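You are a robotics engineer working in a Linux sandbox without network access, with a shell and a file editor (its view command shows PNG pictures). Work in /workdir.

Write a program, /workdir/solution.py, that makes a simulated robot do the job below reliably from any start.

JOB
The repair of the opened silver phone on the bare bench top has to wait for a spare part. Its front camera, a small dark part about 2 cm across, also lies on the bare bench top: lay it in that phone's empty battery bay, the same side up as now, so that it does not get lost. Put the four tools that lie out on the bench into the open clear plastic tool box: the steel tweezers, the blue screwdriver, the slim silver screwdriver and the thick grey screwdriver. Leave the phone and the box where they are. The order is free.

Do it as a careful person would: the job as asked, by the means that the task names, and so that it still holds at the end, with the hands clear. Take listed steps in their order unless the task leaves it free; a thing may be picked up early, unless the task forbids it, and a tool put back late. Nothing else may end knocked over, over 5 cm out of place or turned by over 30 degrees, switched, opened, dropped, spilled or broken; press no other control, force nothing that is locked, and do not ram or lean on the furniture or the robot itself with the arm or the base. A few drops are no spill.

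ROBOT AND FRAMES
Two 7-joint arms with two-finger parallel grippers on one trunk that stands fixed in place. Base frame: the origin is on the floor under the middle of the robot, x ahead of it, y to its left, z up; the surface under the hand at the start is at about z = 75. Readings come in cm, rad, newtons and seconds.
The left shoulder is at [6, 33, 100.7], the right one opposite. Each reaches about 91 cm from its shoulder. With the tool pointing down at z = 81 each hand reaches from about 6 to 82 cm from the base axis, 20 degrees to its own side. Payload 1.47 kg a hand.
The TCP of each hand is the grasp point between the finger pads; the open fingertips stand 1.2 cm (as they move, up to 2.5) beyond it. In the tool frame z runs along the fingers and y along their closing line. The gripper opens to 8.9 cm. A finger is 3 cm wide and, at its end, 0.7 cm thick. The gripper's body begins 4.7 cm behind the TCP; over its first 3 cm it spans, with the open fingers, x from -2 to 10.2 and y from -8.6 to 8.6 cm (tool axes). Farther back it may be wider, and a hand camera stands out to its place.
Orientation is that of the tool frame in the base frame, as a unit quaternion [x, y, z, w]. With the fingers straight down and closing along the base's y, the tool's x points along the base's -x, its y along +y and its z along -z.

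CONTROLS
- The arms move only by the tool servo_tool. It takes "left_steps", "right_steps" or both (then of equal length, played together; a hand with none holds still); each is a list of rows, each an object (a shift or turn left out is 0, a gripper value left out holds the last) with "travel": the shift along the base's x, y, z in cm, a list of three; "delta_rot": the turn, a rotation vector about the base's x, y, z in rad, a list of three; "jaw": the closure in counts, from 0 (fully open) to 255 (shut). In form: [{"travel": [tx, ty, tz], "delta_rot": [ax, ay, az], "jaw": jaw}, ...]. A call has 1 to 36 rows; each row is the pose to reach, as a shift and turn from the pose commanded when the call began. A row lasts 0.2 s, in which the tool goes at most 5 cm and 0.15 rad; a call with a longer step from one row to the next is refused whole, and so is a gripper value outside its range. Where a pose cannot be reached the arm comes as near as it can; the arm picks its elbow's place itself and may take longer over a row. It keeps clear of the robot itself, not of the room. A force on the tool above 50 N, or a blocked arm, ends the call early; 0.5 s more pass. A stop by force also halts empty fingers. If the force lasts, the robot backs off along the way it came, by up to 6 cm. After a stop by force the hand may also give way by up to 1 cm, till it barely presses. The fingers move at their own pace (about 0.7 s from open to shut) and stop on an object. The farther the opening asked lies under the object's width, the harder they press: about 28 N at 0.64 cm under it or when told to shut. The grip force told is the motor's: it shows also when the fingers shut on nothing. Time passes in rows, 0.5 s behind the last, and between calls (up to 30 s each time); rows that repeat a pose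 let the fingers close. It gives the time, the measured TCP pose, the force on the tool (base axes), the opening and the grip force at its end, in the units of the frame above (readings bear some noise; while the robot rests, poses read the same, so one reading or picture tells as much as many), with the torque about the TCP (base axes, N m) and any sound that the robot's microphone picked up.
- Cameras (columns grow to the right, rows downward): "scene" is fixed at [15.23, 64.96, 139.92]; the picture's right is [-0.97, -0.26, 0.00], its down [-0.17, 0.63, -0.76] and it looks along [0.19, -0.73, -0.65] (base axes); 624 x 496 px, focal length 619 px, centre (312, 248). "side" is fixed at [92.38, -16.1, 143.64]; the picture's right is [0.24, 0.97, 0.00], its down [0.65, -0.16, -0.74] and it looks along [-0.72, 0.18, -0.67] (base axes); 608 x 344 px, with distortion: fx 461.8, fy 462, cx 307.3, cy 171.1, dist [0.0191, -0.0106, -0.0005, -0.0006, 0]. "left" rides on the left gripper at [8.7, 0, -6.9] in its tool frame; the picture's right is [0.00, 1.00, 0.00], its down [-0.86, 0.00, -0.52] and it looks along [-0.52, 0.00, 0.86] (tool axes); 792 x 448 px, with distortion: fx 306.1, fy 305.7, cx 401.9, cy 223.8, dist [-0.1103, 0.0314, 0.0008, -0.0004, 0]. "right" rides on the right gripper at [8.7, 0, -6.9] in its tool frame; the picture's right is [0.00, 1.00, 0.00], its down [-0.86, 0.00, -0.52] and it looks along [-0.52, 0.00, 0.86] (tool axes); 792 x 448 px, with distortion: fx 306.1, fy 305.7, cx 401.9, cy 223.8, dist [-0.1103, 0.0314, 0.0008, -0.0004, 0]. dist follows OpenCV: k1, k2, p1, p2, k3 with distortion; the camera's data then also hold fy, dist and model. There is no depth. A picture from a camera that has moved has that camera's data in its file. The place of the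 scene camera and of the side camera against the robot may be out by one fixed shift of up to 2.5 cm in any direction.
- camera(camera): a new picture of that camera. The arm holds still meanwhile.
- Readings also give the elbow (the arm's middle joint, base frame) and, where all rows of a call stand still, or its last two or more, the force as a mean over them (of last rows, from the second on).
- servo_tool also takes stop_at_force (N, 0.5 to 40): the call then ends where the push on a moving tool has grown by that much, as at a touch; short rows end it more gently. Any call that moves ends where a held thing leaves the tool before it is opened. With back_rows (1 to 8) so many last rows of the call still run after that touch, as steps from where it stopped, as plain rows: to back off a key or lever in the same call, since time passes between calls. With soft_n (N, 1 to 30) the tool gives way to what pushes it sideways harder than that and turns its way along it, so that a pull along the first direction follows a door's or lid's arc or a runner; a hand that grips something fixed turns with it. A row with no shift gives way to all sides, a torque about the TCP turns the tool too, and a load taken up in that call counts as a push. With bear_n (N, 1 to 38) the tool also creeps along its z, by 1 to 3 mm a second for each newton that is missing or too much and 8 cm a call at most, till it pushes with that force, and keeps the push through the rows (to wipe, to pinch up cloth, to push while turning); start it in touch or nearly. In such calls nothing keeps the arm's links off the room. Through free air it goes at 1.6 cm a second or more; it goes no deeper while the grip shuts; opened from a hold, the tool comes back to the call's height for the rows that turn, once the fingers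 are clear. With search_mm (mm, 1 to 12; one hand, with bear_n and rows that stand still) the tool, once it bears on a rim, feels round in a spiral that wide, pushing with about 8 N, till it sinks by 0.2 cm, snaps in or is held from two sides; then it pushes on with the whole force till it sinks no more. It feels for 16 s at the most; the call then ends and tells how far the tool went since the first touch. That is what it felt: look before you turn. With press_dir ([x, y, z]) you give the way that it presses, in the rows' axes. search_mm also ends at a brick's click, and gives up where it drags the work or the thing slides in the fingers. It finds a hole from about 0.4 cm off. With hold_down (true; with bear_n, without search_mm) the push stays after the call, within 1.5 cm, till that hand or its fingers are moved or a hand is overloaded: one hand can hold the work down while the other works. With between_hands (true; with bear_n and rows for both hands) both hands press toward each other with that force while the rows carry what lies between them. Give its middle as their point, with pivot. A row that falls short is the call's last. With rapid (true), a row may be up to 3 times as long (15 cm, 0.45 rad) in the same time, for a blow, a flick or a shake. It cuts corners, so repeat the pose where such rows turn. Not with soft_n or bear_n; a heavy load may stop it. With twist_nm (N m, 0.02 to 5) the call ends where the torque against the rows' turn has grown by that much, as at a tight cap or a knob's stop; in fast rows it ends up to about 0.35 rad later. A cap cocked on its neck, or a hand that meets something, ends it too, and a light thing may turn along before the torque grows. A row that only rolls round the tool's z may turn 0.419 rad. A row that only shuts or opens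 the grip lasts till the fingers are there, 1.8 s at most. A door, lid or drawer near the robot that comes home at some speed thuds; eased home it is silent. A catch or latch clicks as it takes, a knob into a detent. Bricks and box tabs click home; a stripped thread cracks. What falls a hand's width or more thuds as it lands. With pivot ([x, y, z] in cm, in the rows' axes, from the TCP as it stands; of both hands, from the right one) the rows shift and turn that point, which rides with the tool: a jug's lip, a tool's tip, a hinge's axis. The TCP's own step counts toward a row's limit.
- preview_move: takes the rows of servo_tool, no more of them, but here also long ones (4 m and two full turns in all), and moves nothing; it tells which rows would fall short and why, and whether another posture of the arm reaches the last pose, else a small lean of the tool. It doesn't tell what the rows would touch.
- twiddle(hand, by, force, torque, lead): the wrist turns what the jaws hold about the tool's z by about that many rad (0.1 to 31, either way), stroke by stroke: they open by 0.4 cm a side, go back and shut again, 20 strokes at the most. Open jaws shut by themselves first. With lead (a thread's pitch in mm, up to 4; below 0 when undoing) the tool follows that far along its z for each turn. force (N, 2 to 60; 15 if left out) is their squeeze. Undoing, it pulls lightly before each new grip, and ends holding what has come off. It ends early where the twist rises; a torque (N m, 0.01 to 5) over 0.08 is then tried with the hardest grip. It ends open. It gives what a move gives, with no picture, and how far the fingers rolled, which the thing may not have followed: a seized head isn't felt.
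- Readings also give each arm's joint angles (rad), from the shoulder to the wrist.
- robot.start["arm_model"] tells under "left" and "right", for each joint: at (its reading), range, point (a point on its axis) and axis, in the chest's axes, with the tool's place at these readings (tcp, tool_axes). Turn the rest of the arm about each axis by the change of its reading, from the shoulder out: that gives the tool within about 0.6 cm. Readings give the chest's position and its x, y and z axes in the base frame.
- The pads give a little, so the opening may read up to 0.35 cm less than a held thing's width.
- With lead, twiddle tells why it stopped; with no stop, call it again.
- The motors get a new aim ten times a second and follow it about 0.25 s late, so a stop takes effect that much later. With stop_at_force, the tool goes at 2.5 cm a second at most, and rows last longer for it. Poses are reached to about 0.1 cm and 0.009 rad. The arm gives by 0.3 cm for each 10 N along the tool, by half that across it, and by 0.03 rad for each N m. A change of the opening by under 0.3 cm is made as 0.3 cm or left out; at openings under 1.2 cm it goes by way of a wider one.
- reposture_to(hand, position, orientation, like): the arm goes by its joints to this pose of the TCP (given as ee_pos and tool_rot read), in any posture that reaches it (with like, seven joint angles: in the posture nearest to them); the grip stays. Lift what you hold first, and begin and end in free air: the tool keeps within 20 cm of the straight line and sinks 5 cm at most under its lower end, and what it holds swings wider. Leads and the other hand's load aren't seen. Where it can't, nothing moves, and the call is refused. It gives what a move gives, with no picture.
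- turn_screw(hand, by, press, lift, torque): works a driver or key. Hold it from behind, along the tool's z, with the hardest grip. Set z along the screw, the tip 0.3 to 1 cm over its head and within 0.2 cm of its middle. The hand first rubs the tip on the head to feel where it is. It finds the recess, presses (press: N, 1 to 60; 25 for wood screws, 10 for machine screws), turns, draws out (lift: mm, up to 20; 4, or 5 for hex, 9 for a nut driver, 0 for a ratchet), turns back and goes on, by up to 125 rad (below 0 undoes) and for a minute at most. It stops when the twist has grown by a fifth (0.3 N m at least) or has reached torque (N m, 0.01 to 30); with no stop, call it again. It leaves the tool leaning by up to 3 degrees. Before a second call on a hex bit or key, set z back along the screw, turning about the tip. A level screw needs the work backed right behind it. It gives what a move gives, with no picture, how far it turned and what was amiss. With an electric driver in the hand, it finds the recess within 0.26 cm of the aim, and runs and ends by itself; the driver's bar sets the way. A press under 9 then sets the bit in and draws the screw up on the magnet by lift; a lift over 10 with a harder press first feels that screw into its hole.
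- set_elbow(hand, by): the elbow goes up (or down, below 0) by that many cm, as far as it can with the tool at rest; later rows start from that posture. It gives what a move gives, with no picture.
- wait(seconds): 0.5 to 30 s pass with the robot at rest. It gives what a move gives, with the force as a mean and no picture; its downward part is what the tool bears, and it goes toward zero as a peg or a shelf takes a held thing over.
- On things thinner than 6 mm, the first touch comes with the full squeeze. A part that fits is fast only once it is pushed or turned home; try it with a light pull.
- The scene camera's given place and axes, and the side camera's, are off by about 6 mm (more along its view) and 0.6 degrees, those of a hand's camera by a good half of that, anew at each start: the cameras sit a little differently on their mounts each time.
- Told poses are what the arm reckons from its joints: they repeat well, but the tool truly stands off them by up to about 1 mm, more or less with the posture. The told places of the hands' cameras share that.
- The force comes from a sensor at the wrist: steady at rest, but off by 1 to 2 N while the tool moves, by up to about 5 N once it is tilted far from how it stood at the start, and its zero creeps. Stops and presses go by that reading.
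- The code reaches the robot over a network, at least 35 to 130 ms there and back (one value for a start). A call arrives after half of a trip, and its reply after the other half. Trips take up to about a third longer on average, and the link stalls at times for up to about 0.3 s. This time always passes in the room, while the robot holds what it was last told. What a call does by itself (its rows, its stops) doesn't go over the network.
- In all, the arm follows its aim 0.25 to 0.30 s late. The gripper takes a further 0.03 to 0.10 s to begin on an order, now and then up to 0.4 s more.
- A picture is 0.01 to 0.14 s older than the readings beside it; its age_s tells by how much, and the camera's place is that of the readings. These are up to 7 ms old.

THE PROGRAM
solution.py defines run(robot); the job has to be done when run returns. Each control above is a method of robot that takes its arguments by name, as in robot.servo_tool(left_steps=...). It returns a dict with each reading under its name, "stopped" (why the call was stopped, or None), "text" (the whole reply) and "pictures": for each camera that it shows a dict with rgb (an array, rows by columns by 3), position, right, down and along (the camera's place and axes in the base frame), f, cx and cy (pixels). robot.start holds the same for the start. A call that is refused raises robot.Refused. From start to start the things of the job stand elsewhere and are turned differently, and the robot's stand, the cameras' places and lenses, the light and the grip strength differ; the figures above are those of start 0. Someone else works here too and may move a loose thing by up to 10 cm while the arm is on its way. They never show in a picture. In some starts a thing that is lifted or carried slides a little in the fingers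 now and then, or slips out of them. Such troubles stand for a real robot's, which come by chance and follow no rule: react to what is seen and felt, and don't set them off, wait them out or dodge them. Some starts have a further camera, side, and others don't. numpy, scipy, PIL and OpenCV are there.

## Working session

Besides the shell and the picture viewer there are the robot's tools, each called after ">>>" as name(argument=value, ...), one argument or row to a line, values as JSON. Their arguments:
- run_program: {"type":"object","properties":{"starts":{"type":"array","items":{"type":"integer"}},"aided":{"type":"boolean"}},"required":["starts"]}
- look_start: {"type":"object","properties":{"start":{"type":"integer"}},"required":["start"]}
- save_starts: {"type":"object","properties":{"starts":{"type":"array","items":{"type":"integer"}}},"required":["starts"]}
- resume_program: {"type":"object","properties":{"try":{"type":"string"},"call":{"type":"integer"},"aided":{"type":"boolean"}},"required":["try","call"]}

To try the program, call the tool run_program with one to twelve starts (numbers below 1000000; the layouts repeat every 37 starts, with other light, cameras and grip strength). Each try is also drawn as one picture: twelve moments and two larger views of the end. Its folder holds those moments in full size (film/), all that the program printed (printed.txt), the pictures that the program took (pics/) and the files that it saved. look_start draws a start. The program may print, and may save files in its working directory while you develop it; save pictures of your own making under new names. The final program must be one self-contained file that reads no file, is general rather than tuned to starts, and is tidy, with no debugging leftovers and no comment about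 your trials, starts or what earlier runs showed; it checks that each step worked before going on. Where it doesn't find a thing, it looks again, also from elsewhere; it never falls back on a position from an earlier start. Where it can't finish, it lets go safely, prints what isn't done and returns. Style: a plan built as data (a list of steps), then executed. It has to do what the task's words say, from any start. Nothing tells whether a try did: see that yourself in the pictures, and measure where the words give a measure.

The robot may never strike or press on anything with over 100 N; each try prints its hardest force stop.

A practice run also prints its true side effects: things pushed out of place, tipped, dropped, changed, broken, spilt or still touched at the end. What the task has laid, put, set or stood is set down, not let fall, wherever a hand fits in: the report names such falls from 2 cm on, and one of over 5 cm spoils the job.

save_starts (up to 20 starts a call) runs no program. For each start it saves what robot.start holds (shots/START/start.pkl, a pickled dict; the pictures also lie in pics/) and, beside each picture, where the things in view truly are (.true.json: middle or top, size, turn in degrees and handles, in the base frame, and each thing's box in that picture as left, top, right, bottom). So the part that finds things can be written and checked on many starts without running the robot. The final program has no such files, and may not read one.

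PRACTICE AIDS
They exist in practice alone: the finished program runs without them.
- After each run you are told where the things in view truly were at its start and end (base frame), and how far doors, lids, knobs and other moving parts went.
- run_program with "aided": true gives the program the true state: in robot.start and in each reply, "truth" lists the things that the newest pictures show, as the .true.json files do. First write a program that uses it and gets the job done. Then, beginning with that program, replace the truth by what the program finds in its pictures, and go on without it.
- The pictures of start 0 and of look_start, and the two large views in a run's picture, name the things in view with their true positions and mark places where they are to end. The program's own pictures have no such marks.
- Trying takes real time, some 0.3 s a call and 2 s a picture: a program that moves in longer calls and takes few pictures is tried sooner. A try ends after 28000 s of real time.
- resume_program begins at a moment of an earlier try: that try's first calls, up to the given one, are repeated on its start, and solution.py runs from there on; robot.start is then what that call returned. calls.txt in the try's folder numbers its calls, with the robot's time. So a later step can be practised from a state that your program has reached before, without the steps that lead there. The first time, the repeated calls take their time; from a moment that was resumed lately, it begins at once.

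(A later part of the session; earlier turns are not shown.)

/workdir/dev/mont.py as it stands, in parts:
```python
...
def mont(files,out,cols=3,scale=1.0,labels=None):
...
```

>>> run_program(
  starts=[27,28,29,30,31,32,33,34,35,36],
  aided=false,
)

```text
start 27: the program ran to its end; ended at 255 s after 109 calls; force stops 0; side effects: none; picture: runs/028_start27/film.png
truly, at the start (base frame, cm): front camera middle [40.3, 10.5, 75.2], turned -18.0 degrees; silver housing battery bay top [46.6, 18.9, 75.1], turned -90.0 degrees; curved tweezers middle [36.7, -5.8, 75.1], turned 6.0 degrees; clear tool box top [37.1, -35.5, 75.2], turned -90.0 degrees; five-point screwdriver middle [41.2, -15.0, 75.6], turned -90.0 degrees; cross screwdriver middle [41.8, -10.0, 75.7], turned -91.0 degrees; three-point screwdriver middle [41.8, -20.0, 75.8], turned -90.0 degrees; fan dial middle [56.6, 33.1, 95.1], turned to 0.0 degrees (shut 0.0, open 120.0); speaker module middle [42.0, 16.0, 75.3], turned -90.0 degrees; logic board middle [47.9, 17.1, 75.3], turned -90.0 degrees; opened phone middle [47.0, 18.0, 75.3], turned -90.0 degrees; rear camera middle [53.1, 15.9, 75.3], turned -90.0 degrees; fan rotor middle [59.7, 25.9, 115.6], turned to -0.2 degrees (shut 0.0, open 360.0); tilting fan head middle [59.7, 28.9, 115.7], turned to -0.0 degrees (shut 0.0, open 30.0); table fan middle [60.1, 32.4, 93.5], turned -90.0 degrees; tweezer arm middle [35.8, -5.6, 75.5], turned to 3.2 degrees (shut 0.0, open 3.0)
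truly, at the end (base frame, cm): front camera middle [45.2, 18.6, 75.3], turned -1.0 degrees; silver housing battery bay top [46.6, 18.9, 75.1], turned -90.0 degrees; curved tweezers middle [38.8, -36.0, 76.3], turned 88.0 degrees; clear tool box top [37.3, -35.6, 75.2], turned -89.0 degrees; five-point screwdriver middle [34.5, -35.7, 76.6], turned -8.0 degrees; cross screwdriver middle [40.0, -36.4, 76.8], turned 1.0 degrees; three-point screwdriver middle [37.0, -36.0, 77.0], turned 1.0 degrees; tweezer arm middle [38.5, -36.9, 76.7], turned to 3.2 degrees (shut 0.0, open 3.0); cross screwdriver swivel middle [40.1, -42.1, 76.9], turned to -0.1 degrees (shut 0.0, open 360.0); three-point screwdriver swivel middle [37.1, -41.5, 76.9], turned to 0.1 degrees (shut 0.0, open 360.0); tool box lid middle [47.5, -35.4, 76.1], turned to 188.0 degrees (shut 0.0, open 188.0); ring magnet middle [38.3, -34.4, 75.7], turned -89.0 degrees; tool box middle [37.1, -35.6, 76.2], turned -89.0 degrees; cotton wad middle [39.1, -30.1, 75.8]; brass-capped screwdriver middle [35.1, -34.7, 75.7], turned 173.0 degrees; rubber press block middle [38.0, -42.6, 75.6], turned -88.0 degrees
truly, parts that move: fan dial turns from 0 (shut) to 120 (open) degrees: 0 at the start, 0 to 0 on the way, 0 at the end; fan rotor turns from 0 (shut) to 360 (open) degrees: -0.2 at the start, -0.2 to -0.2 on the way, -0.2 at the end; tilting fan head turns from 0 (shut) to 30 (open) degrees: -0 at the start, -0 to -0 on the way, -0 at the end; tweezer arm turns from 0 (shut) to 3 (open) degrees: 3.2 at the start, -0 to 3.2 on the way, 3.2 at the end; brass-capped screwdriver swivel turns from 0 (shut) to 360 (open) degrees: -0.2 at the start, -0.2 to 1.1 on the way, -0 at the end; flat screwdriver swivel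 turns from 0 (shut) to 360 (open) degrees: 0 at the start, 0 to 0 on the way, -0 at the end; three-point screwdriver swivel turns from 0 (shut) to 360 (open) degrees: -0 at the start, -0 to 0.8 on the way, 0.1 at the end; tool box lid turns from 0 (shut) to 188 (open) degrees: 188 at the start, 188 to 188 on the way, 188 at the end

start 28: the program ran to its end; ended at 265 s after 117 calls; force stops 0; side effects: none; picture: runs/028_start28/film.png
truly, at the start (base frame, cm): front camera middle [38.4, 12.4, 75.2], turned 53.0 degrees; silver housing battery bay top [41.6, 23.9, 75.1], turned -90.0 degrees; curved tweezers middle [49.7, -12.4, 75.1], turned -123.0 degrees; clear tool box top [44.5, -33.9, 75.2], turned 105.0 degrees; five-point screwdriver middle [36.2, -10.0, 75.6], turned -90.0 degrees; cross screwdriver middle [36.8, -5.0, 75.7], turned -91.0 degrees; three-point screwdriver middle [36.8, -15.0, 75.8], turned -90.0 degrees; fan rotor middle [54.7, 30.9, 115.6], turned to -0.2 degrees (shut 0.0, open 360.0); tilting fan head middle [54.7, 33.9, 115.7], turned to -0.0 degrees (shut 0.0, open 30.0); speaker module middle [64.9, 10.6, 80.0], turned -85.0 degrees; fan dial middle [51.6, 38.1, 95.1], turned to 0.0 degrees (shut 0.0, open 120.0); rear camera middle [48.1, 20.9, 75.3], turned -90.0 degrees; logic board middle [42.9, 22.1, 75.3], turned -90.0 degrees; speaker module middle [66.2, 10.1, 79.3], turned -82.0 degrees; speaker module middle [37.0, 21.0, 75.3], turned -90.0 degrees; rubber press block middle [42.2, -27.2, 75.6], turned 105.0 degrees
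truly, at the end (base frame, cm): front camera middle [40.5, 23.7, 75.3], turned -1.0 degrees; silver housing battery bay top [41.6, 23.9, 75.1], turned -90.0 degrees; curved tweezers middle [42.5, -33.4, 76.3], turned -75.0 degrees; clear tool box top [44.3, -33.9, 75.2], turned 105.0 degrees; five-point screwdriver middle [47.2, -32.9, 76.6], turned -171.0 degrees; cross screwdriver middle [41.5, -33.8, 76.8], turned -164.0 degrees; three-point screwdriver middle [44.4, -33.2, 77.0], turned -165.0 degrees; tweezer arm middle [42.6, -32.4, 76.7], turned to 3.2 degrees (shut 0.0, open 3.0); ring magnet middle [43.6, -35.3, 75.7], turned 105.0 degrees; cotton wad middle [43.9, -39.6, 75.8]; tool box middle [44.4, -33.8, 76.2], turned 105.0 degrees; cross screwdriver swivel middle [40.0, -28.3, 76.9], turned to -0.0 degrees (shut 0.0, open 360.0); three-point screwdriver swivel middle [42.9, -27.9, 76.9], turned to 0.1 degrees (shut 0.0, open 360.0); brass-capped screwdriver middle [46.8, -34.2, 75.7], turned 5.0 degrees; tool box lid middle [34.4, -36.6, 76.1], turned to 188.0 degrees (shut 0.0, open 188.0); flat screwdriver middle [48.6, -35.0, 75.9], turned 9.0 degrees
truly, parts that move: fan rotor turns from 0 (shut) to 360 (open) degrees: -0.2 at the start, -0.2 to -0.2 on the way, -0.2 at the end; tilting fan head turns from 0 (shut) to 30 (open) degrees: -0 at the start, -0 to -0 on the way, -0 at the end; fan dial turns from 0 (shut) to 120 (open) degrees: 0 at the start, 0 to 0 on the way, 0 at the end; three-point screwdriver swivel turns from 0 (shut) to 360 (open) degrees: -0 at the start, -0 to 0.2 on the way, 0.1 at the end; tweezer arm turns from 0 (shut) to 3 (open) degrees: 3.2 at the start, -0 to 3.2 on the way, 3.2 at the end; five-point screwdriver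 swivel turns from 0 (shut) to 360 (open) degrees: 0.1 at the start, 0.1 to 64.4 on the way, 64.4 at the end; tool box lid turns from 0 (shut) to 188 (open) degrees: 188 at the start, 188 to 188 on the way, 188 at the end; brass-capped screwdriver swivel turns from 0 (shut) to 360 (open) degrees: -0.1 at the start, -1.1 to 33.1 on the way, 33.1 at the end
Setback: the front camera had moved
Setback: the front camera lay otherwise than expected

start 29: the program ran to its end; ended at 256 s after 110 calls; force stops 0; side effects: none; picture: runs/028_start29/film.png
truly, at the start (base frame, cm): front camera middle [36.0, 14.0, 75.2], turned -90.0 degrees; silver housing battery bay top [41.6, 23.9, 75.1], turned -90.0 degrees; curved tweezers middle [30.0, 15.2, 75.1], turned -118.0 degrees; clear tool box top [32.1, -29.2, 75.2], turned -98.0 degrees; five-point screwdriver middle [36.2, -10.0, 75.6], turned -90.0 degrees; cross screwdriver middle [36.8, -5.0, 75.7], turned -91.0 degrees; three-point screwdriver middle [36.8, -15.0, 75.8], turned -90.0 degrees; logic board middle [42.9, 22.1, 75.3], turned -90.0 degrees; rear camera middle [48.1, 20.9, 75.3], turned -90.0 degrees; tool box lid middle [42.3, -30.7, 76.2], turned to 188.0 degrees (shut 0.0, open 188.0); opened phone middle [42.0, 23.0, 75.3], turned -90.0 degrees; speaker module middle [37.0, 21.0, 75.3], turned -90.0 degrees; fan dial middle [51.6, 38.1, 95.1], turned to 0.0 degrees (shut 0.0, open 120.0); fan rotor middle [54.7, 30.9, 115.6], turned to -0.2 degrees (shut 0.0, open 360.0); tweezer arm middle [30.7, 15.9, 75.5], turned to 3.2 degrees (shut 0.0, open 3.0); speaker module middle [64.9, 10.6, 80.0], turned -85.0 degrees
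truly, at the end (base frame, cm): front camera middle [39.6, 23.7, 75.3], turned -91.0 degrees; silver housing battery bay top [41.6, 23.9, 75.1], turned -90.0 degrees; curved tweezers middle [33.8, -30.3, 76.3], turned 84.0 degrees; clear tool box top [32.3, -29.3, 75.2], turned -97.0 degrees; five-point screwdriver middle [29.6, -28.9, 76.7], turned -6.0 degrees; cross screwdriver middle [35.0, -30.4, 76.8], turned -7.0 degrees; three-point screwdriver middle [32.1, -30.0, 77.0], turned -7.0 degrees; cross screwdriver swivel middle [34.3, -36.0, 76.9], turned to -0.3 degrees (shut 0.0, open 360.0); tool box lid middle [42.5, -30.6, 76.1], turned to 188.0 degrees (shut 0.0, open 188.0); tweezer arm middle [33.4, -31.3, 76.7], turned to 3.2 degrees (shut 0.0, open 3.0); three-point screwdriver swivel middle [31.4, -35.5, 76.9], turned to -0.1 degrees (shut 0.0, open 360.0); rubber press block middle [32.0, -36.4, 75.6], turned -97.0 degrees; five-point screwdriver swivel middle [28.9, -35.4, 77.0], turned to -1.5 degrees (shut 0.0, open 360.0); ring magnet middle [33.5, -28.3, 75.7], turned -98.0 degrees; tool box middle [32.2, -29.3, 76.2], turned -97.0 degrees; cotton wad middle [34.9, -24.1, 75.8]
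truly, parts that move: tool box lid turns from 0 (shut) to 188 (open) degrees: 188 at the start, 188 to 188 on the way, 188 at the end; fan dial turns from 0 (shut) to 120 (open) degrees: 0 at the start, 0 to 0 on the way, 0 at the end; fan rotor turns from 0 (shut) to 360 (open) degrees: -0.2 at the start, -0.2 to -0.2 on the way, -0.2 at the end; tweezer arm turns from 0 (shut) to 3 (open) degrees: 3.2 at the start, -0 to 3.2 on the way, 3.2 at the end; brass-capped screwdriver swivel turns from 0 (shut) to 360 (open) degrees: -0.2 at the start, -4.9 to 19.1 on the way, 19.1 at the end; flat screwdriver swivel turns from 0 (shut) to 360 (open) degrees: 0 at the start, -3.2 to 6.6 on the way, 6.6 at the end; cross screwdriver swivel turns from 0 (shut) to 360 (open) degrees: 0.1 at the start, -6.1 to 0.1 on the way, -0.3 at the end; five-point screwdriver swivel turns from 0 (shut) to 360 (open) degrees: 0.1 at the start, -30.4 to 0.1 on the way, -1.5 at the end

start 30: the program ran to its end; ended at 256 s after 117 calls; force stops 0; side effects: none; picture: runs/028_start30/film.png
truly, at the start (base frame, cm): front camera middle [34.6, 19.7, 75.2], turned 113.0 degrees; silver housing battery bay top [41.6, 28.9, 75.1], turned -90.0 degrees; curved tweezers middle [35.2, 10.4, 75.1], turned 45.0 degrees; clear tool box top [42.9, -25.9, 75.2], turned -106.0 degrees; five-point screwdriver middle [36.2, -5.0, 75.6], turned -90.0 degrees; cross screwdriver middle [36.8, 0.0, 75.7], turned -91.0 degrees; three-point screwdriver middle [36.8, -10.0, 75.8], turned -90.0 degrees; fan rotor middle [54.7, 35.9, 115.6], turned to -0.2 degrees (shut 0.0, open 360.0); tilting fan head middle [54.7, 38.9, 115.7], turned to -0.0 degrees (shut 0.0, open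 30.0); fan dial middle [51.6, 43.1, 95.1], turned to 0.0 degrees (shut 0.0, open 120.0); flat screwdriver swivel middle [41.9, -17.8, 75.9], turned to 0.0 degrees (shut 0.0, open 360.0); brass-capped screwdriver swivel middle [43.7, -18.9, 75.8], turned to -0.2 degrees (shut 0.0, open 360.0); flat screwdriver middle [40.1, -22.9, 75.9], turned 160.0 degrees; cotton wad middle [46.3, -21.2, 75.9]; brass-capped screwdriver middle [41.1, -24.4, 75.7], turned 155.0 degrees; ring magnet middle [44.2, -25.0, 75.7], turned -107.0 degrees
truly, at the end (base frame, cm): front camera middle [40.3, 29.1, 75.3], turned 89.0 degrees; silver housing battery bay top [41.6, 28.9, 75.1], turned -90.0 degrees; curved tweezers middle [44.3, -27.0, 76.3], turned 72.0 degrees; clear tool box top [42.7, -25.9, 75.2], turned -106.0 degrees; five-point screwdriver middle [40.0, -24.6, 76.2], turned -23.0 degrees; cross screwdriver middle [45.1, -27.3, 76.8], turned -18.0 degrees; three-point screwdriver middle [42.2, -26.3, 77.0], turned -16.0 degrees; cross screwdriver swivel middle [43.4, -32.8, 76.9], turned to -10.9 degrees (shut 0.0, open 360.0); three-point screwdriver swivel middle [40.6, -31.6, 76.9], turned to -0.1 degrees (shut 0.0, open 360.0); rubber press block middle [41.2, -32.8, 75.6], turned -106.0 degrees; tweezer arm middle [43.7, -27.8, 76.7], turned to 3.2 degrees (shut 0.0, open 3.0); five-point screwdriver swivel middle [37.5, -30.6, 76.1], turned to 58.4 degrees (shut 0.0, open 360.0); tool box middle [42.6, -25.9, 76.2], turned -106.0 degrees; ring magnet middle [44.0, -25.0, 75.7], turned -107.0 degrees; tool box lid middle [52.5, -28.8, 76.1], turned to 188.0 degrees (shut 0.0, open 188.0); brass-capped screwdriver middle [41.1, -24.5, 75.7], turned 157.0 degrees
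truly, parts that move: fan rotor turns from 0 (shut) to 360 (open) degrees: -0.2 at the start, -0.2 to -0.2 on the way, -0.2 at the end; tilting fan head turns from 0 (shut) to 30 (open) degrees: -0 at the start, -0 to -0 on the way, -0 at the end; fan dial turns from 0 (shut) to 120 (open) degrees: 0 at the start, 0 to 0 on the way, 0 at the end; flat screwdriver swivel turns from 0 (shut) to 360 (open) degrees: 0 at the start, -0.2 to 0 on the way, -0.2 at the end; brass-capped screwdriver swivel turns from 0 (shut) to 360 (open) degrees: -0.2 at the start, -0.2 to 0.5 on the way, -0.2 at the end; tool box lid turns from 0 (shut) to 188 (open) degrees: 188 at the start, 188 to 188 on the way, 188 at the end; cross screwdriver swivel turns from 0 (shut) to 360 (open) degrees: 0.1 at the start, -13.2 to 0.5 on the way, -10.9 at the end; tweezer arm turns from 0 (shut) to 3 (open) degrees: 3.2 at the start, -0 to 3.2 on the way, 3.2 at the end
Setback: the front camera had moved
Setback: the front camera lay otherwise than expected

start 31: the program ran to its end; ended at 252 s after 109 calls; force stops 0; side effects: none; picture: runs/028_start31/film.png
truly, at the start (base frame, cm): front camera middle [41.0, 19.0, 75.2], turned -90.0 degrees; silver housing battery bay top [46.6, 28.9, 75.1], turned -90.0 degrees; curved tweezers middle [51.8, 13.0, 75.1], turned 138.0 degrees; clear tool box top [40.5, -26.4, 75.2], turned 43.0 degrees; five-point screwdriver middle [41.2, -5.0, 75.6], turned -90.0 degrees; cross screwdriver middle [41.8, 0.0, 75.7], turned -91.0 degrees; three-point screwdriver middle [42.3, -8.8, 75.8], turned -113.0 degrees; fan rotor middle [59.7, 35.9, 115.6], turned to -0.2 degrees (shut 0.0, open 360.0); tilting fan head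 middle [59.7, 38.9, 115.7], turned to -0.0 degrees (shut 0.0, open 30.0); fan dial middle [56.6, 43.1, 95.1], turned to 0.0 degrees (shut 0.0, open 120.0); speaker module middle [42.0, 26.0, 75.3], turned -90.0 degrees; logic board middle [47.9, 27.1, 75.3], turned -90.0 degrees; opened phone middle [47.0, 28.0, 75.3], turned -90.0 degrees; rubber press block middle [45.3, -21.2, 75.6], turned 43.0 degrees; rear camera middle [53.1, 25.9, 75.3], turned -90.0 degrees; tool box lid middle [33.5, -18.9, 76.2], turned to 188.0 degrees (shut 0.0, open 188.0)
truly, at the end (base frame, cm): front camera middle [44.8, 28.6, 75.3], turned -91.0 degrees; silver housing battery bay top [46.6, 28.9, 75.1], turned -90.0 degrees; curved tweezers middle [39.3, -24.9, 76.3], turned -138.0 degrees; clear tool box top [40.4, -26.2, 75.2], turned 44.0 degrees; five-point screwdriver middle [42.4, -28.2, 76.6], turned 123.0 degrees; cross screwdriver middle [39.4, -23.2, 76.8], turned 134.0 degrees; three-point screwdriver middle [41.5, -25.6, 77.0], turned -45.0 degrees; flat screwdriver swivel middle [37.2, -33.7, 75.9], turned to 0.0 degrees (shut 0.0, open 360.0); flat screwdriver middle [41.3, -30.3, 75.9], turned -51.0 degrees; brass-capped screwdriver swivel middle [36.3, -32.0, 75.8], turned to -6.1 degrees (shut 0.0, open 360.0); brass-capped screwdriver middle [41.2, -28.4, 75.7], turned -53.0 degrees; tweezer arm middle [40.2, -24.5, 76.7], turned to 3.2 degrees (shut 0.0, open 3.0); cotton wad middle [35.1, -28.6, 75.8]; tool box middle [40.5, -26.3, 76.2], turned 44.0 degrees; ring magnet middle [38.8, -26.2, 75.7], turned 43.0 degrees; five-point screwdriver swivel middle [47.7, -24.4, 76.1], turned to 42.3 degrees (shut 0.0, open 360.0)
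truly, parts that move: fan rotor turns from 0 (shut) to 360 (open) degrees: -0.2 at the start, -0.2 to -0.2 on the way, -0.2 at the end; tilting fan head turns from 0 (shut) to 30 (open) degrees: -0 at the start, -0 to -0 on the way, -0 at the end; fan dial turns from 0 (shut) to 120 (open) degrees: 0 at the start, 0 to 0 on the way, 0 at the end; tool box lid turns from 0 (shut) to 188 (open) degrees: 188 at the start, 188 to 188 on the way, 188 at the end; three-point screwdriver swivel turns from 0 (shut) to 360 (open) degrees: 66.9 at the start, 66.9 to 72 on the way, 71.3 at the end; flat screwdriver swivel turns from 0 (shut) to 360 (open) degrees: 0 at the start, -0.1 to 0 on the way, 0 at the end; brass-capped screwdriver swivel turns from 0 (shut) to 360 (open) degrees: -0.1 at the start, -10 to 0.8 on the way, -6.1 at the end; cross screwdriver swivel turns from 0 (shut) to 360 (open) degrees: 0.1 at the start, -0.5 to 2.3 on the way, 0 at the end

start 32: the program ran to its end; ended at 268 s after 109 calls; force stops 0; side effects: none; picture: runs/028_start32/film.png
truly, at the start (base frame, cm): front camera middle [37.0, 7.1, 75.2], turned -128.0 degrees; silver housing battery bay top [41.6, 18.9, 75.1], turned -90.0 degrees; curved tweezers middle [51.1, -10.8, 75.1], turned -80.0 degrees; clear tool box top [43.3, -41.9, 75.2], turned 169.0 degrees; five-point screwdriver middle [36.2, -15.0, 75.6], turned -90.0 degrees; cross screwdriver middle [36.8, -10.0, 75.7], turned -91.0 degrees; three-point screwdriver middle [36.8, -20.0, 75.8], turned -90.0 degrees; flat screwdriver middle [46.1, -38.9, 75.9], turned 76.0 degrees; rear camera middle [48.1, 15.9, 75.3], turned -90.0 degrees; logic board middle [42.9, 17.1, 75.3], turned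 -90.0 degrees; fan rotor middle [54.7, 25.9, 115.6], turned to -0.2 degrees (shut 0.0, open 360.0); brass-capped screwdriver middle [44.6, -40.0, 75.7], turned 70.0 degrees; flat screwdriver swivel middle [51.2, -40.2, 75.9], turned to 0.0 degrees (shut 0.0, open 360.0); speaker module middle [64.9, 5.6, 80.0], turned -85.0 degrees; brass-capped screwdriver swivel middle [50.3, -42.0, 75.8], turned to -0.2 degrees (shut 0.0, open 360.0); tool box middle [43.3, -41.8, 76.2], turned 169.0 degrees
truly, at the end (base frame, cm): front camera middle [39.6, 18.6, 75.3], turned -90.0 degrees; silver housing battery bay top [41.6, 18.9, 75.1], turned -90.0 degrees; curved tweezers middle [42.3, -43.8, 76.3], turned -10.0 degrees; clear tool box top [43.2, -41.9, 75.2], turned 169.0 degrees; five-point screwdriver middle [44.2, -39.2, 75.8], turned -108.0 degrees; cross screwdriver middle [42.0, -44.7, 76.8], turned -100.0 degrees; three-point screwdriver middle [42.6, -41.5, 77.0], turned -100.0 degrees; three-point screwdriver swivel middle [37.2, -40.5, 76.9], turned to -1.0 degrees (shut 0.0, open 360.0); five-point screwdriver swivel middle [38.1, -37.1, 76.1], turned to 66.3 degrees (shut 0.0, open 360.0); tweezer arm middle [41.4, -43.4, 76.7], turned to 3.2 degrees (shut 0.0, open 3.0); flat screwdriver middle [46.1, -38.5, 75.9], turned 72.0 degrees; brass-capped screwdriver middle [44.4, -40.5, 75.7], turned 79.0 degrees; tool box middle [43.3, -41.8, 76.2], turned 169.0 degrees; cross screwdriver swivel middle [36.3, -43.7, 76.9], turned to -0.2 degrees (shut 0.0, open 360.0); ring magnet middle [44.2, -43.2, 75.7], turned 169.0 degrees; rubber press block middle [36.2, -41.1, 75.6], turned 170.0 degrees
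truly, parts that move: fan rotor turns from 0 (shut) to 360 (open) degrees: -0.2 at the start, -0.2 to -0.2 on the way, -0.2 at the end; flat screwdriver swivel turns from 0 (shut) to 360 (open) degrees: 0 at the start, 0 to 0 on the way, 0 at the end; brass-capped screwdriver swivel turns from 0 (shut) to 360 (open) degrees: -0.2 at the start, -0.9 to 2.3 on the way, 2.3 at the end; fan dial turns from 0 (shut) to 120 (open) degrees: 0 at the start, 0 to 0 on the way, 0 at the end; tool box lid turns from 0 (shut) to 188 (open) degrees: 188 at the start, 188 to 188 on the way, 188 at the end; tweezer arm turns from 0 (shut) to 3 (open) degrees: 3.2 at the start, -0 to 3.2 on the way, 3.2 at the end; cross screwdriver swivel turns from 0 (shut) to 360 (open) degrees: 0.1 at the start, -5.1 to 0.1 on the way, -0.2 at the end; five-point screwdriver swivel turns from 0 (shut) to 360 (open) degrees: 0.1 at the start, -0.2 to 66.3 on the way, 66.3 at the end

start 33: the program ran to its end; ended at 264 s after 109 calls; force stops 0; side effects: none; picture: runs/028_start33/film.png
truly, at the start (base frame, cm): front camera middle [34.6, 17.5, 75.2], turned -51.0 degrees; silver housing battery bay top [41.6, 28.9, 75.1], turned -90.0 degrees; curved tweezers middle [41.5, 9.6, 75.1], turned 48.0 degrees; clear tool box top [33.2, -26.9, 75.2], turned 138.0 degrees; five-point screwdriver middle [36.2, -5.0, 75.6], turned -90.0 degrees; cross screwdriver middle [36.8, 0.0, 75.7], turned -91.0 degrees; three-point screwdriver middle [36.8, -10.0, 75.8], turned -90.0 degrees; fan rotor middle [54.7, 35.9, 115.6], turned to -0.2 degrees (shut 0.0, open 360.0); flat screwdriver middle [37.2, -25.8, 75.9], turned 44.0 degrees; three-point screwdriver swivel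 middle [31.3, -10.0, 75.9], turned to -0.0 degrees (shut 0.0, open 360.0); brass-capped screwdriver middle [35.3, -26.0, 75.7], turned 39.0 degrees; tilting fan head middle [54.7, 38.9, 115.7], turned to -0.0 degrees (shut 0.0, open 30.0); flat screwdriver swivel middle [40.9, -29.6, 75.9], turned to 0.0 degrees (shut 0.0, open 360.0); tool box middle [33.3, -26.8, 76.2], turned 138.0 degrees; brass-capped screwdriver swivel middle [39.1, -30.7, 75.8], turned to -0.1 degrees (shut 0.0, open 360.0); ring magnet middle [33.4, -28.5, 75.7], turned 137.0 degrees
truly, at the end (base frame, cm): front camera middle [39.6, 28.7, 75.3], turned -91.0 degrees; silver housing battery bay top [41.6, 28.9, 75.1], turned -90.0 degrees; curved tweezers middle [31.4, -27.5, 76.3], turned -45.0 degrees; clear tool box top [33.0, -26.9, 75.2], turned 139.0 degrees; five-point screwdriver middle [34.9, -24.7, 75.8], turned -137.0 degrees; cross screwdriver middle [30.5, -28.4, 76.8], turned -131.0 degrees; three-point screwdriver middle [32.7, -26.5, 77.0], turned -133.0 degrees; brass-capped screwdriver swivel middle [39.3, -30.3, 75.8], turned to -1.3 degrees (shut 0.0, open 360.0); flat screwdriver swivel middle [40.8, -29.5, 75.9], turned to -1.9 degrees (shut 0.0, open 360.0); cotton wad middle [35.9, -32.0, 75.8]; flat screwdriver middle [37.3, -25.4, 75.9], turned 41.0 degrees; brass-capped screwdriver middle [34.8, -26.2, 75.7], turned 48.0 degrees; ring magnet middle [33.2, -28.5, 75.7], turned 138.0 degrees; tool box middle [33.1, -26.8, 76.2], turned 139.0 degrees; tweezer arm middle [30.9, -26.6, 76.7], turned to 3.2 degrees (shut 0.0, open 3.0); tool box lid middle [26.2, -34.6, 76.1], turned to 188.0 degrees (shut 0.0, open 188.0)
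truly, parts that move: fan rotor turns from 0 (shut) to 360 (open) degrees: -0.2 at the start, -0.2 to -0.2 on the way, -0.2 at the end; three-point screwdriver swivel turns from 0 (shut) to 360 (open) degrees: -0 at the start, -0 to 10.7 on the way, 9.9 at the end; tilting fan head turns from 0 (shut) to 30 (open) degrees: -0 at the start, -0 to -0 on the way, -0 at the end; flat screwdriver swivel turns from 0 (shut) to 360 (open) degrees: 0 at the start, -1.9 to 0.2 on the way, -1.9 at the end; brass-capped screwdriver swivel turns from 0 (shut) to 360 (open) degrees: -0.1 at the start, -1.3 to 2.3 on the way, -1.3 at the end; fan dial turns from 0 (shut) to 120 (open) degrees: 0 at the start, 0 to 0 on the way, 0 at the end; five-point screwdriver swivel turns from 0 (shut) to 360 (open) degrees: 0.1 at the start, -0.5 to 34.7 on the way, 34.7 at the end; tool box lid turns from 0 (shut) to 188 (open) degrees: 188 at the start, 188 to 188 on the way, 188 at the end

start 34: the program ran to its end; ended at 273 s after 110 calls; force stops 0; side effects: none; picture: runs/028_start34/film.png
truly, at the start (base frame, cm): front camera middle [34.6, 14.3, 75.2], turned -170.0 degrees; silver housing battery bay top [41.6, 23.9, 75.1], turned -90.0 degrees; curved tweezers middle [48.3, 9.4, 75.1], turned 142.0 degrees; clear tool box top [44.8, -35.0, 75.2], turned 105.0 degrees; five-point screwdriver middle [36.2, -10.0, 75.6], turned -90.0 degrees; cross screwdriver middle [36.8, -5.0, 75.7], turned -91.0 degrees; three-point screwdriver middle [36.8, -15.0, 75.8], turned -90.0 degrees; flat screwdriver middle [48.8, -36.2, 75.9], turned 12.0 degrees; brass-capped screwdriver middle [47.1, -35.4, 75.7], turned 7.0 degrees; tool box middle [44.9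, -35.0, 76.2], turned 105.0 degrees; rubber press block middle [42.4, -28.3, 75.6], turned 105.0 degrees; ring magnet middle [44.1, -36.4, 75.7], turned 105.0 degrees; fan rotor middle [54.7, 30.9, 115.6], turned to -0.2 degrees (shut 0.0, open 360.0); flat screwdriver swivel middle [49.8, -41.4, 75.9], turned to 0.0 degrees (shut 0.0, open 360.0); brass-capped screwdriver swivel middle [47.8, -41.4, 75.8], turned to -0.1 degrees (shut 0.0, open 360.0); cotton wad middle [44.4, -40.8, 75.9]
truly, at the end (base frame, cm): front camera middle [39.5, 24.2, 75.3], turned 179.0 degrees; silver housing battery bay top [41.6, 23.9, 75.1], turned -90.0 degrees; curved tweezers middle [42.7, -35.0, 76.3], turned -77.0 degrees; clear tool box top [44.6, -35.0, 75.2], turned 106.0 degrees; five-point screwdriver middle [47.3, -34.3, 76.6], turned -173.0 degrees; cross screwdriver middle [41.7, -35.1, 76.8], turned -165.0 degrees; three-point screwdriver middle [44.7, -34.5, 77.0], turned -164.0 degrees; tweezer arm middle [42.7, -34.0, 76.7], turned to 3.2 degrees (shut 0.0, open 3.0); cross screwdriver swivel middle [40.3, -29.6, 76.9], turned to -2.3 degrees (shut 0.0, open 360.0); three-point screwdriver swivel middle [43.1, -29.1, 76.9], turned to 0.0 degrees (shut 0.0, open 360.0); ring magnet middle [43.9, -36.4, 75.7], turned 105.0 degrees; tool box middle [44.7, -35.0, 76.2], turned 106.0 degrees; cotton wad middle [44.2, -40.8, 75.8]; brass-capped screwdriver middle [46.9, -35.3, 75.7], turned 8.0 degrees; tool box lid middle [34.7, -37.9, 76.1], turned to 188.0 degrees (shut 0.0, open 188.0); flat screwdriver middle [48.6, -36.1, 75.9], turned 12.0 degrees
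truly, parts that move: fan rotor turns from 0 (shut) to 360 (open) degrees: -0.2 at the start, -0.2 to -0.2 on the way, -0.2 at the end; flat screwdriver swivel turns from 0 (shut) to 360 (open) degrees: 0 at the start, -0.1 to 0.1 on the way, -0.1 at the end; brass-capped screwdriver swivel turns from 0 (shut) to 360 (open) degrees: -0.1 at the start, -0.3 to 1.4 on the way, -0.3 at the end; tool box lid turns from 0 (shut) to 188 (open) degrees: 188 at the start, 188 to 188 on the way, 188 at the end; tweezer arm turns from 0 (shut) to 3 (open) degrees: 3.2 at the start, -0 to 3.2 on the way, 3.2 at the end; cross screwdriver swivel turns from 0 (shut) to 360 (open) degrees: 0.1 at the start, -2.8 to 4.3 on the way, -2.3 at the end; fan dial turns from 0 (shut) to 120 (open) degrees: 0 at the start, 0 to 0 on the way, 0 at the end; five-point screwdriver swivel turns from 0 (shut) to 360 (open) degrees: 0.1 at the start, -0.2 to 72.5 on the way, 72.5 at the end

start 35: the program ran to its end; ended at 280 s after 119 calls; force stops 0; side effects: none; picture: runs/028_start35/film.png
truly, at the start (base frame, cm): front camera middle [38.6, 7.1, 75.2], turned -67.0 degrees; silver housing battery bay top [41.6, 18.9, 75.1], turned -90.0 degrees; curved tweezers middle [39.3, 1.5, 75.1], turned -29.0 degrees; clear tool box top [33.6, -38.1, 75.2], turned -80.0 degrees; five-point screwdriver middle [36.2, -15.0, 75.6], turned -90.0 degrees; cross screwdriver middle [36.8, -10.0, 75.7], turned -91.0 degrees; three-point screwdriver middle [36.8, -20.0, 75.8], turned -90.0 degrees; tool box lid middle [43.7, -36.4, 76.2], turned to 188.0 degrees (shut 0.0, open 188.0); cotton wad middle [34.6, -32.4, 75.9]; ring magnet middle [34.4, -36.7, 75.7],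 turned -81.0 degrees; tool box middle [33.5, -38.1, 76.2], turned -80.0 degrees; brass-capped screwdriver swivel middle [31.2, -31.5, 75.8], turned to -0.2 degrees (shut 0.0, open 360.0); brass-capped screwdriver middle [31.4, -37.5, 75.7], turned -179.0 degrees; fan rotor middle [54.7, 25.9, 115.6], turned to -0.2 degrees (shut 0.0, open 360.0); flat screwdriver middle [29.8, -36.6, 75.9], turned -174.0 degrees; flat screwdriver swivel middle [29.2, -31.3, 75.9], turned to 0.0 degrees (shut 0.0, open 360.0)
truly, at the end (base frame, cm): front camera middle [39.6, 18.7, 75.3], turned -91.0 degrees; silver housing battery bay top [41.6, 18.9, 75.1], turned -90.0 degrees; curved tweezers middle [35.9, -38.5, 76.3], turned 100.0 degrees; clear tool box top [33.9, -38.2, 75.2], turned -79.0 degrees; five-point screwdriver middle [31.1, -38.8, 75.8], turned 28.0 degrees; cross screwdriver middle [37.0, -38.4, 76.8], turned 15.0 degrees; three-point screwdriver middle [33.9, -38.5, 77.0], turned 12.0 degrees; tool box lid middle [44.0, -36.1, 76.1], turned to 188.0 degrees (shut 0.0, open 188.0); tweezer arm middle [35.8, -39.5, 76.7], turned to 3.2 degrees (shut 0.0, open 3.0); cross screwdriver swivel middle [38.4, -44.0, 76.9], turned to -35.9 degrees (shut 0.0, open 360.0); ring magnet middle [34.7, -36.8, 75.7], turned -79.0 degrees; three-point screwdriver swivel middle [35.0, -43.9, 76.9], turned to -0.1 degrees (shut 0.0, open 360.0); cotton wad middle [34.7, -32.4, 75.8]; tool box middle [33.8, -38.2, 76.2], turned -79.0 degrees; brass-capped screwdriver middle [32.2, -37.7, 75.7], turned -168.0 degrees; rubber press block middle [35.9, -45.0, 75.6], turned -78.0 degrees
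truly, parts that move: tool box lid turns from 0 (shut) to 188 (open) degrees: 188 at the start, 188 to 188 on the way, 188 at the end; brass-capped screwdriver swivel turns from 0 (shut) to 360 (open) degrees: -0.2 at the start, -0.2 to 2.1 on the way, 0 at the end; fan rotor turns from 0 (shut) to 360 (open) degrees: -0.2 at the start, -0.2 to -0.2 on the way, -0.2 at the end; flat screwdriver swivel turns from 0 (shut) to 360 (open) degrees: 0 at the start, -1.3 to 0 on the way, -0 at the end; tweezer arm turns from 0 (shut) to 3 (open) degrees: 3.2 at the start, -0 to 3.2 on the way, 3.2 at the end; cross screwdriver swivel turns from 0 (shut) to 360 (open) degrees: 0.1 at the start, -35.9 to 5.3 on the way, -35.9 at the end; fan dial turns from 0 (shut) to 120 (open) degrees: 0 at the start, 0 to 0 on the way, 0 at the end; five-point screwdriver swivel turns from 0 (shut) to 360 (open) degrees: 0.1 at the start, -14 to 10 on the way, -13.9 at the end
Setback: the front camera had moved
Setback: the front camera lay otherwise than expected

start 36: the program ran to its end; ended at 293 s after 121 calls; force stops 0; side effects: none; picture: runs/028_start36/film.png
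truly, at the start (base frame, cm): front camera middle [43.4, 7.6, 75.2], turned 155.0 degrees; silver housing battery bay top [46.6, 18.9, 75.1], turned -90.0 degrees; curved tweezers middle [37.3, 5.9, 75.1], turned 128.0 degrees; clear tool box top [48.0, -43.5, 75.2], turned -31.0 degrees; five-point screwdriver middle [41.2, -15.0, 75.6], turned -90.0 degrees; cross screwdriver middle [41.8, -10.0, 75.7], turned -91.0 degrees; three-point screwdriver middle [41.8, -20.0, 75.8], turned -90.0 degrees; fan rotor middle [59.7, 25.9, 115.6], turned to -0.2 degrees (shut 0.0, open 360.0); tilting fan head middle [59.7, 28.9, 115.7], turned to -0.0 degrees (shut 0.0, open 30.0); tweezer arm middle [37.7, 5.0, 75.5], turned to 3.2 degrees (shut 0.0, open 3.0); fan dial middle [56.6, 33.1, 95.1], turned to 0.0 degrees (shut 0.0, open 120.0); three-point screwdriver swivel middle [36.2, -20.0, 75.9], turned to -0.0 degrees (shut 0.0, open 360.0); speaker module middle [42.0, 16.0, 75.3], turned -90.0 degrees; logic board middle [47.9, 17.1, 75.3], turned -90.0 degrees; five-point screwdriver swivel middle [34.7, -15.0, 75.9], turned to 0.1 degrees (shut 0.0, open 360.0); cotton wad middle [44.3, -39.1, 75.9]
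truly, at the end (base frame, cm): front camera middle [44.5, 19.3, 75.3], turned 179.0 degrees; silver housing battery bay top [46.6, 18.9, 75.1], turned -90.0 degrees; curved tweezers middle [49.5, -42.4, 76.3], turned 146.0 degrees; clear tool box top [48.2, -43.3, 75.2], turned -30.0 degrees; five-point screwdriver middle [46.9, -46.1, 76.6], turned 51.0 degrees; cross screwdriver middle [50.8, -41.5, 76.8], turned 59.0 degrees; three-point screwdriver middle [49.1, -44.1, 77.0], turned 56.0 degrees; cotton wad middle [44.4, -38.9, 75.8]; brass-capped screwdriver swivel middle [41.6, -41.0, 75.8], turned to 19.7 degrees (shut 0.0, open 360.0); flat screwdriver swivel middle [40.1, -42.4, 75.9], turned to 0.0 degrees (shut 0.0, open 360.0); ring magnet middle [47.7, -41.8, 75.7], turned -31.0 degrees; brass-capped screwdriver middle [46.2, -44.9, 75.7], turned -131.0 degrees; flat screwdriver middle [44.5, -45.5, 75.9], turned -125.0 degrees; tweezer arm middle [50.2, -43.2, 76.7], turned to 3.2 degrees (shut 0.0, open 3.0); tool box middle [48.1, -43.4, 76.2], turned -30.0 degrees; tool box lid middle [53.3, -34.4, 76.1], turned to 188.0 degrees (shut 0.0, open 188.0)
truly, parts that move: fan rotor turns from 0 (shut) to 360 (open) degrees: -0.2 at the start, -0.2 to -0.2 on the way, -0.2 at the end; tilting fan head turns from 0 (shut) to 30 (open) degrees: -0 at the start, -0 to -0 on the way, -0 at the end; tweezer arm turns from 0 (shut) to 3 (open) degrees: 3.2 at the start, -0 to 3.2 on the way, 3.2 at the end; fan dial turns from 0 (shut) to 120 (open) degrees: 0 at the start, 0 to 0 on the way, 0 at the end; three-point screwdriver swivel turns from 0 (shut) to 360 (open) degrees: -0 at the start, -0 to 35.7 on the way, 35.7 at the end; five-point screwdriver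 swivel turns from 0 (shut) to 360 (open) degrees: 0.1 at the start, -19.4 to 66 on the way, 66 at the end; brass-capped screwdriver swivel turns from 0 (shut) to 360 (open) degrees: -0.1 at the start, -1.5 to 19.7 on the way, 19.7 at the end; flat screwdriver swivel turns from 0 (shut) to 360 (open) degrees: 0 at the start, -0.3 to 0 on the way, 0 at the end
Setback: the tweezers had moved
Setback: the tweezers lay otherwise than expected
```

View /workdir/runs/028_start27/film.png

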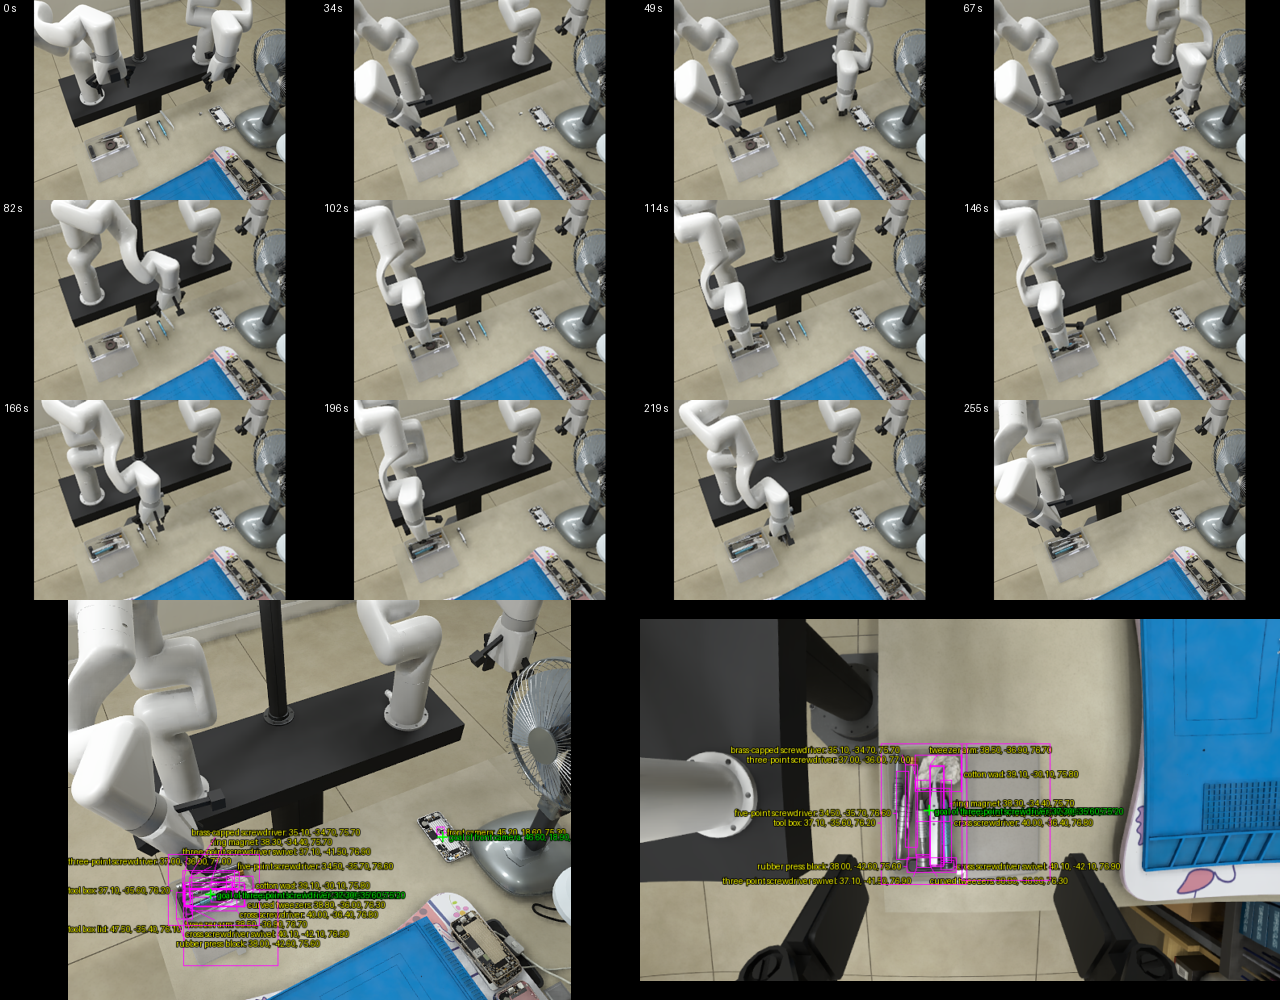

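```bash
cd /workdir && ls runs/028_start27 runs/028_start27/film runs/028_start27/pics | head -120; cat dev/mont.py; sed -n 1,200p runs/028_start27/calls.txt | cut -c1-110 | grep -n camera
```

```text
runs/028_start27:
calls.txt
film
film.png
pics
printed.txt
solution.py

runs/028_start27/film:
00_0s.png
01_34s.png
02_49s.png
03_67s.png
04_82s.png
05_102s.png
06_114s.png
07_146s.png
08_166s.png
09_196s.png
10_219s.png
11_255s.png

runs/028_start27/pics:
000_left.json
000_left.png
000_right.json
000_right.png
000_scene.json
000_scene.png
000_side.json
000_side.png
004_right.json
004_right.png
007_right.json
007_right.png
011_left.json
011_left.png
014_left.json
014_left.png
017_left.json
017_left.png
025_left.json
025_left.png
034_left.json
034_left.png
038_right.json
038_right.png
041_right.json
041_right.png
044_right.json
044_right.png
051_right.json
051_right.png
054_right.json
054_right.png
063_right.json
063_right.png
066_right.json
066_right.png
069_right.json
069_right.png
075_right.json
075_right.png
078_right.json
078_right.png
086_right.json
086_right.png
089_right.json
089_right.png
092_right.json
092_right.png
098_right.json
098_right.png
101_right.json
101_right.png
109_right.json
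109_right.png
112_right.json
112_right.png
115_right.json
115_right.png
121_right.json
121_right.png
123_right.json
123_right.png
131_right.json
131_right.png
134_right.json
134_right.png
136_right.json
136_right.png
import sys,cv2,numpy as np
def mont(files,out,cols=3,scale=1.0,labels=None):
    ims=[]
    for i,f in enumerate(files):
        im=cv2.imread(f) if isinstance(f,str) else f.copy()
        if im is None: continue
        if scale!=1: im=cv2.resize(im,None,fx=scale,fy=scale,interpolation=cv2.INTER_AREA if scale<1 else cv2.INTER_CUBIC)
        lab=labels[i] if labels else (f.replace('/workdir/','') if isinstance(f,str) else str(i))
        cv2.putText(im,str(lab),(4,14),cv2.FONT_HERSHEY_SIMPLEX,0.45,(0,0,255),1)
        ims.append(im)
    h=max(i.shape[0] for i in ims);w=max(i.shape[1] for i in ims)
    rows=(len(ims)+cols-1)//cols
    M=np.zeros((rows*h,cols*w,3),np.uint8)
    for k,i in enumerate(ims):
        M[k//cols*h:k//cols*h+i.shape[0],k%cols*w:k%cols*w+i.shape[1]]=i
    cv2.imwrite(out,M)
if __name__=='__main__':
    mont(sys.argv[4:],sys.argv[1],int(sys.argv[2]),float(sys.argv[3]))
3:3 9.9 s camera
5:5 22.4 s camera
8:8 39.2 s camera
10:10 42.5 s camera
13:13 46.6 s camera
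19:19 57.3 s camera
26:26 67.1 s camera
29:29 74.6 s camera
31:31 82.0 s camera
34:34 86.7 s camera
39:39 95.6 s camera
41:41 102.6 s camera
48:48 118.4 s camera
50:50 125.9 s camera
53:53 130.3 s camera
58:58 139.2 s camera
60:60 145.8 s camera
67:67 160.6 s camera
69:69 166.5 s camera
72:72 170.9 s camera
77:77 179.8 s camera
79:79 185.9 s camera
86:86 201.7 s camera
88:88 207.4 s camera
91:91 211.7 s camera
96:96 220.7 s camera
98:98 226.4 s camera
105:105 241.1 s camera
107:107 247.3 s camera
109:109 255.2 s camera
```

```bash
cd /workdir/dev && cat > endviews.py <<'E'
import sys,glob,cv2,re
from mont import mont
run=sys.argv[1]
dirs=sorted(glob.glob(f'/workdir/runs/{run}_start*'),key=lambda d:int(d.split('start')[-1]))
B=[];P=[];L=[]
for d in dirs:
    r=sorted(glob.glob(d+'/pics/*_right.png')); l=sorted(glob.glob(d+'/pics/*_left.png'))
    b=cv2.imread(r[-3]); h,w=b.shape[:2]
    B.append(b[h//2-150:h//2+130,w//2-140:w//2+140])
    p=cv2.imread(l[-1]); P.append(p[h//2-90:h//2+70,w//2-140:w//2+160]); L.append(d.split('start')[-1])
mont(B,'/workdir/dev/end_box.png',4,1.6,L); mont(P,'/workdir/dev/end_phone.png',4,1.5,L)
E
python endviews.py 028
```

```text
(no output)
```

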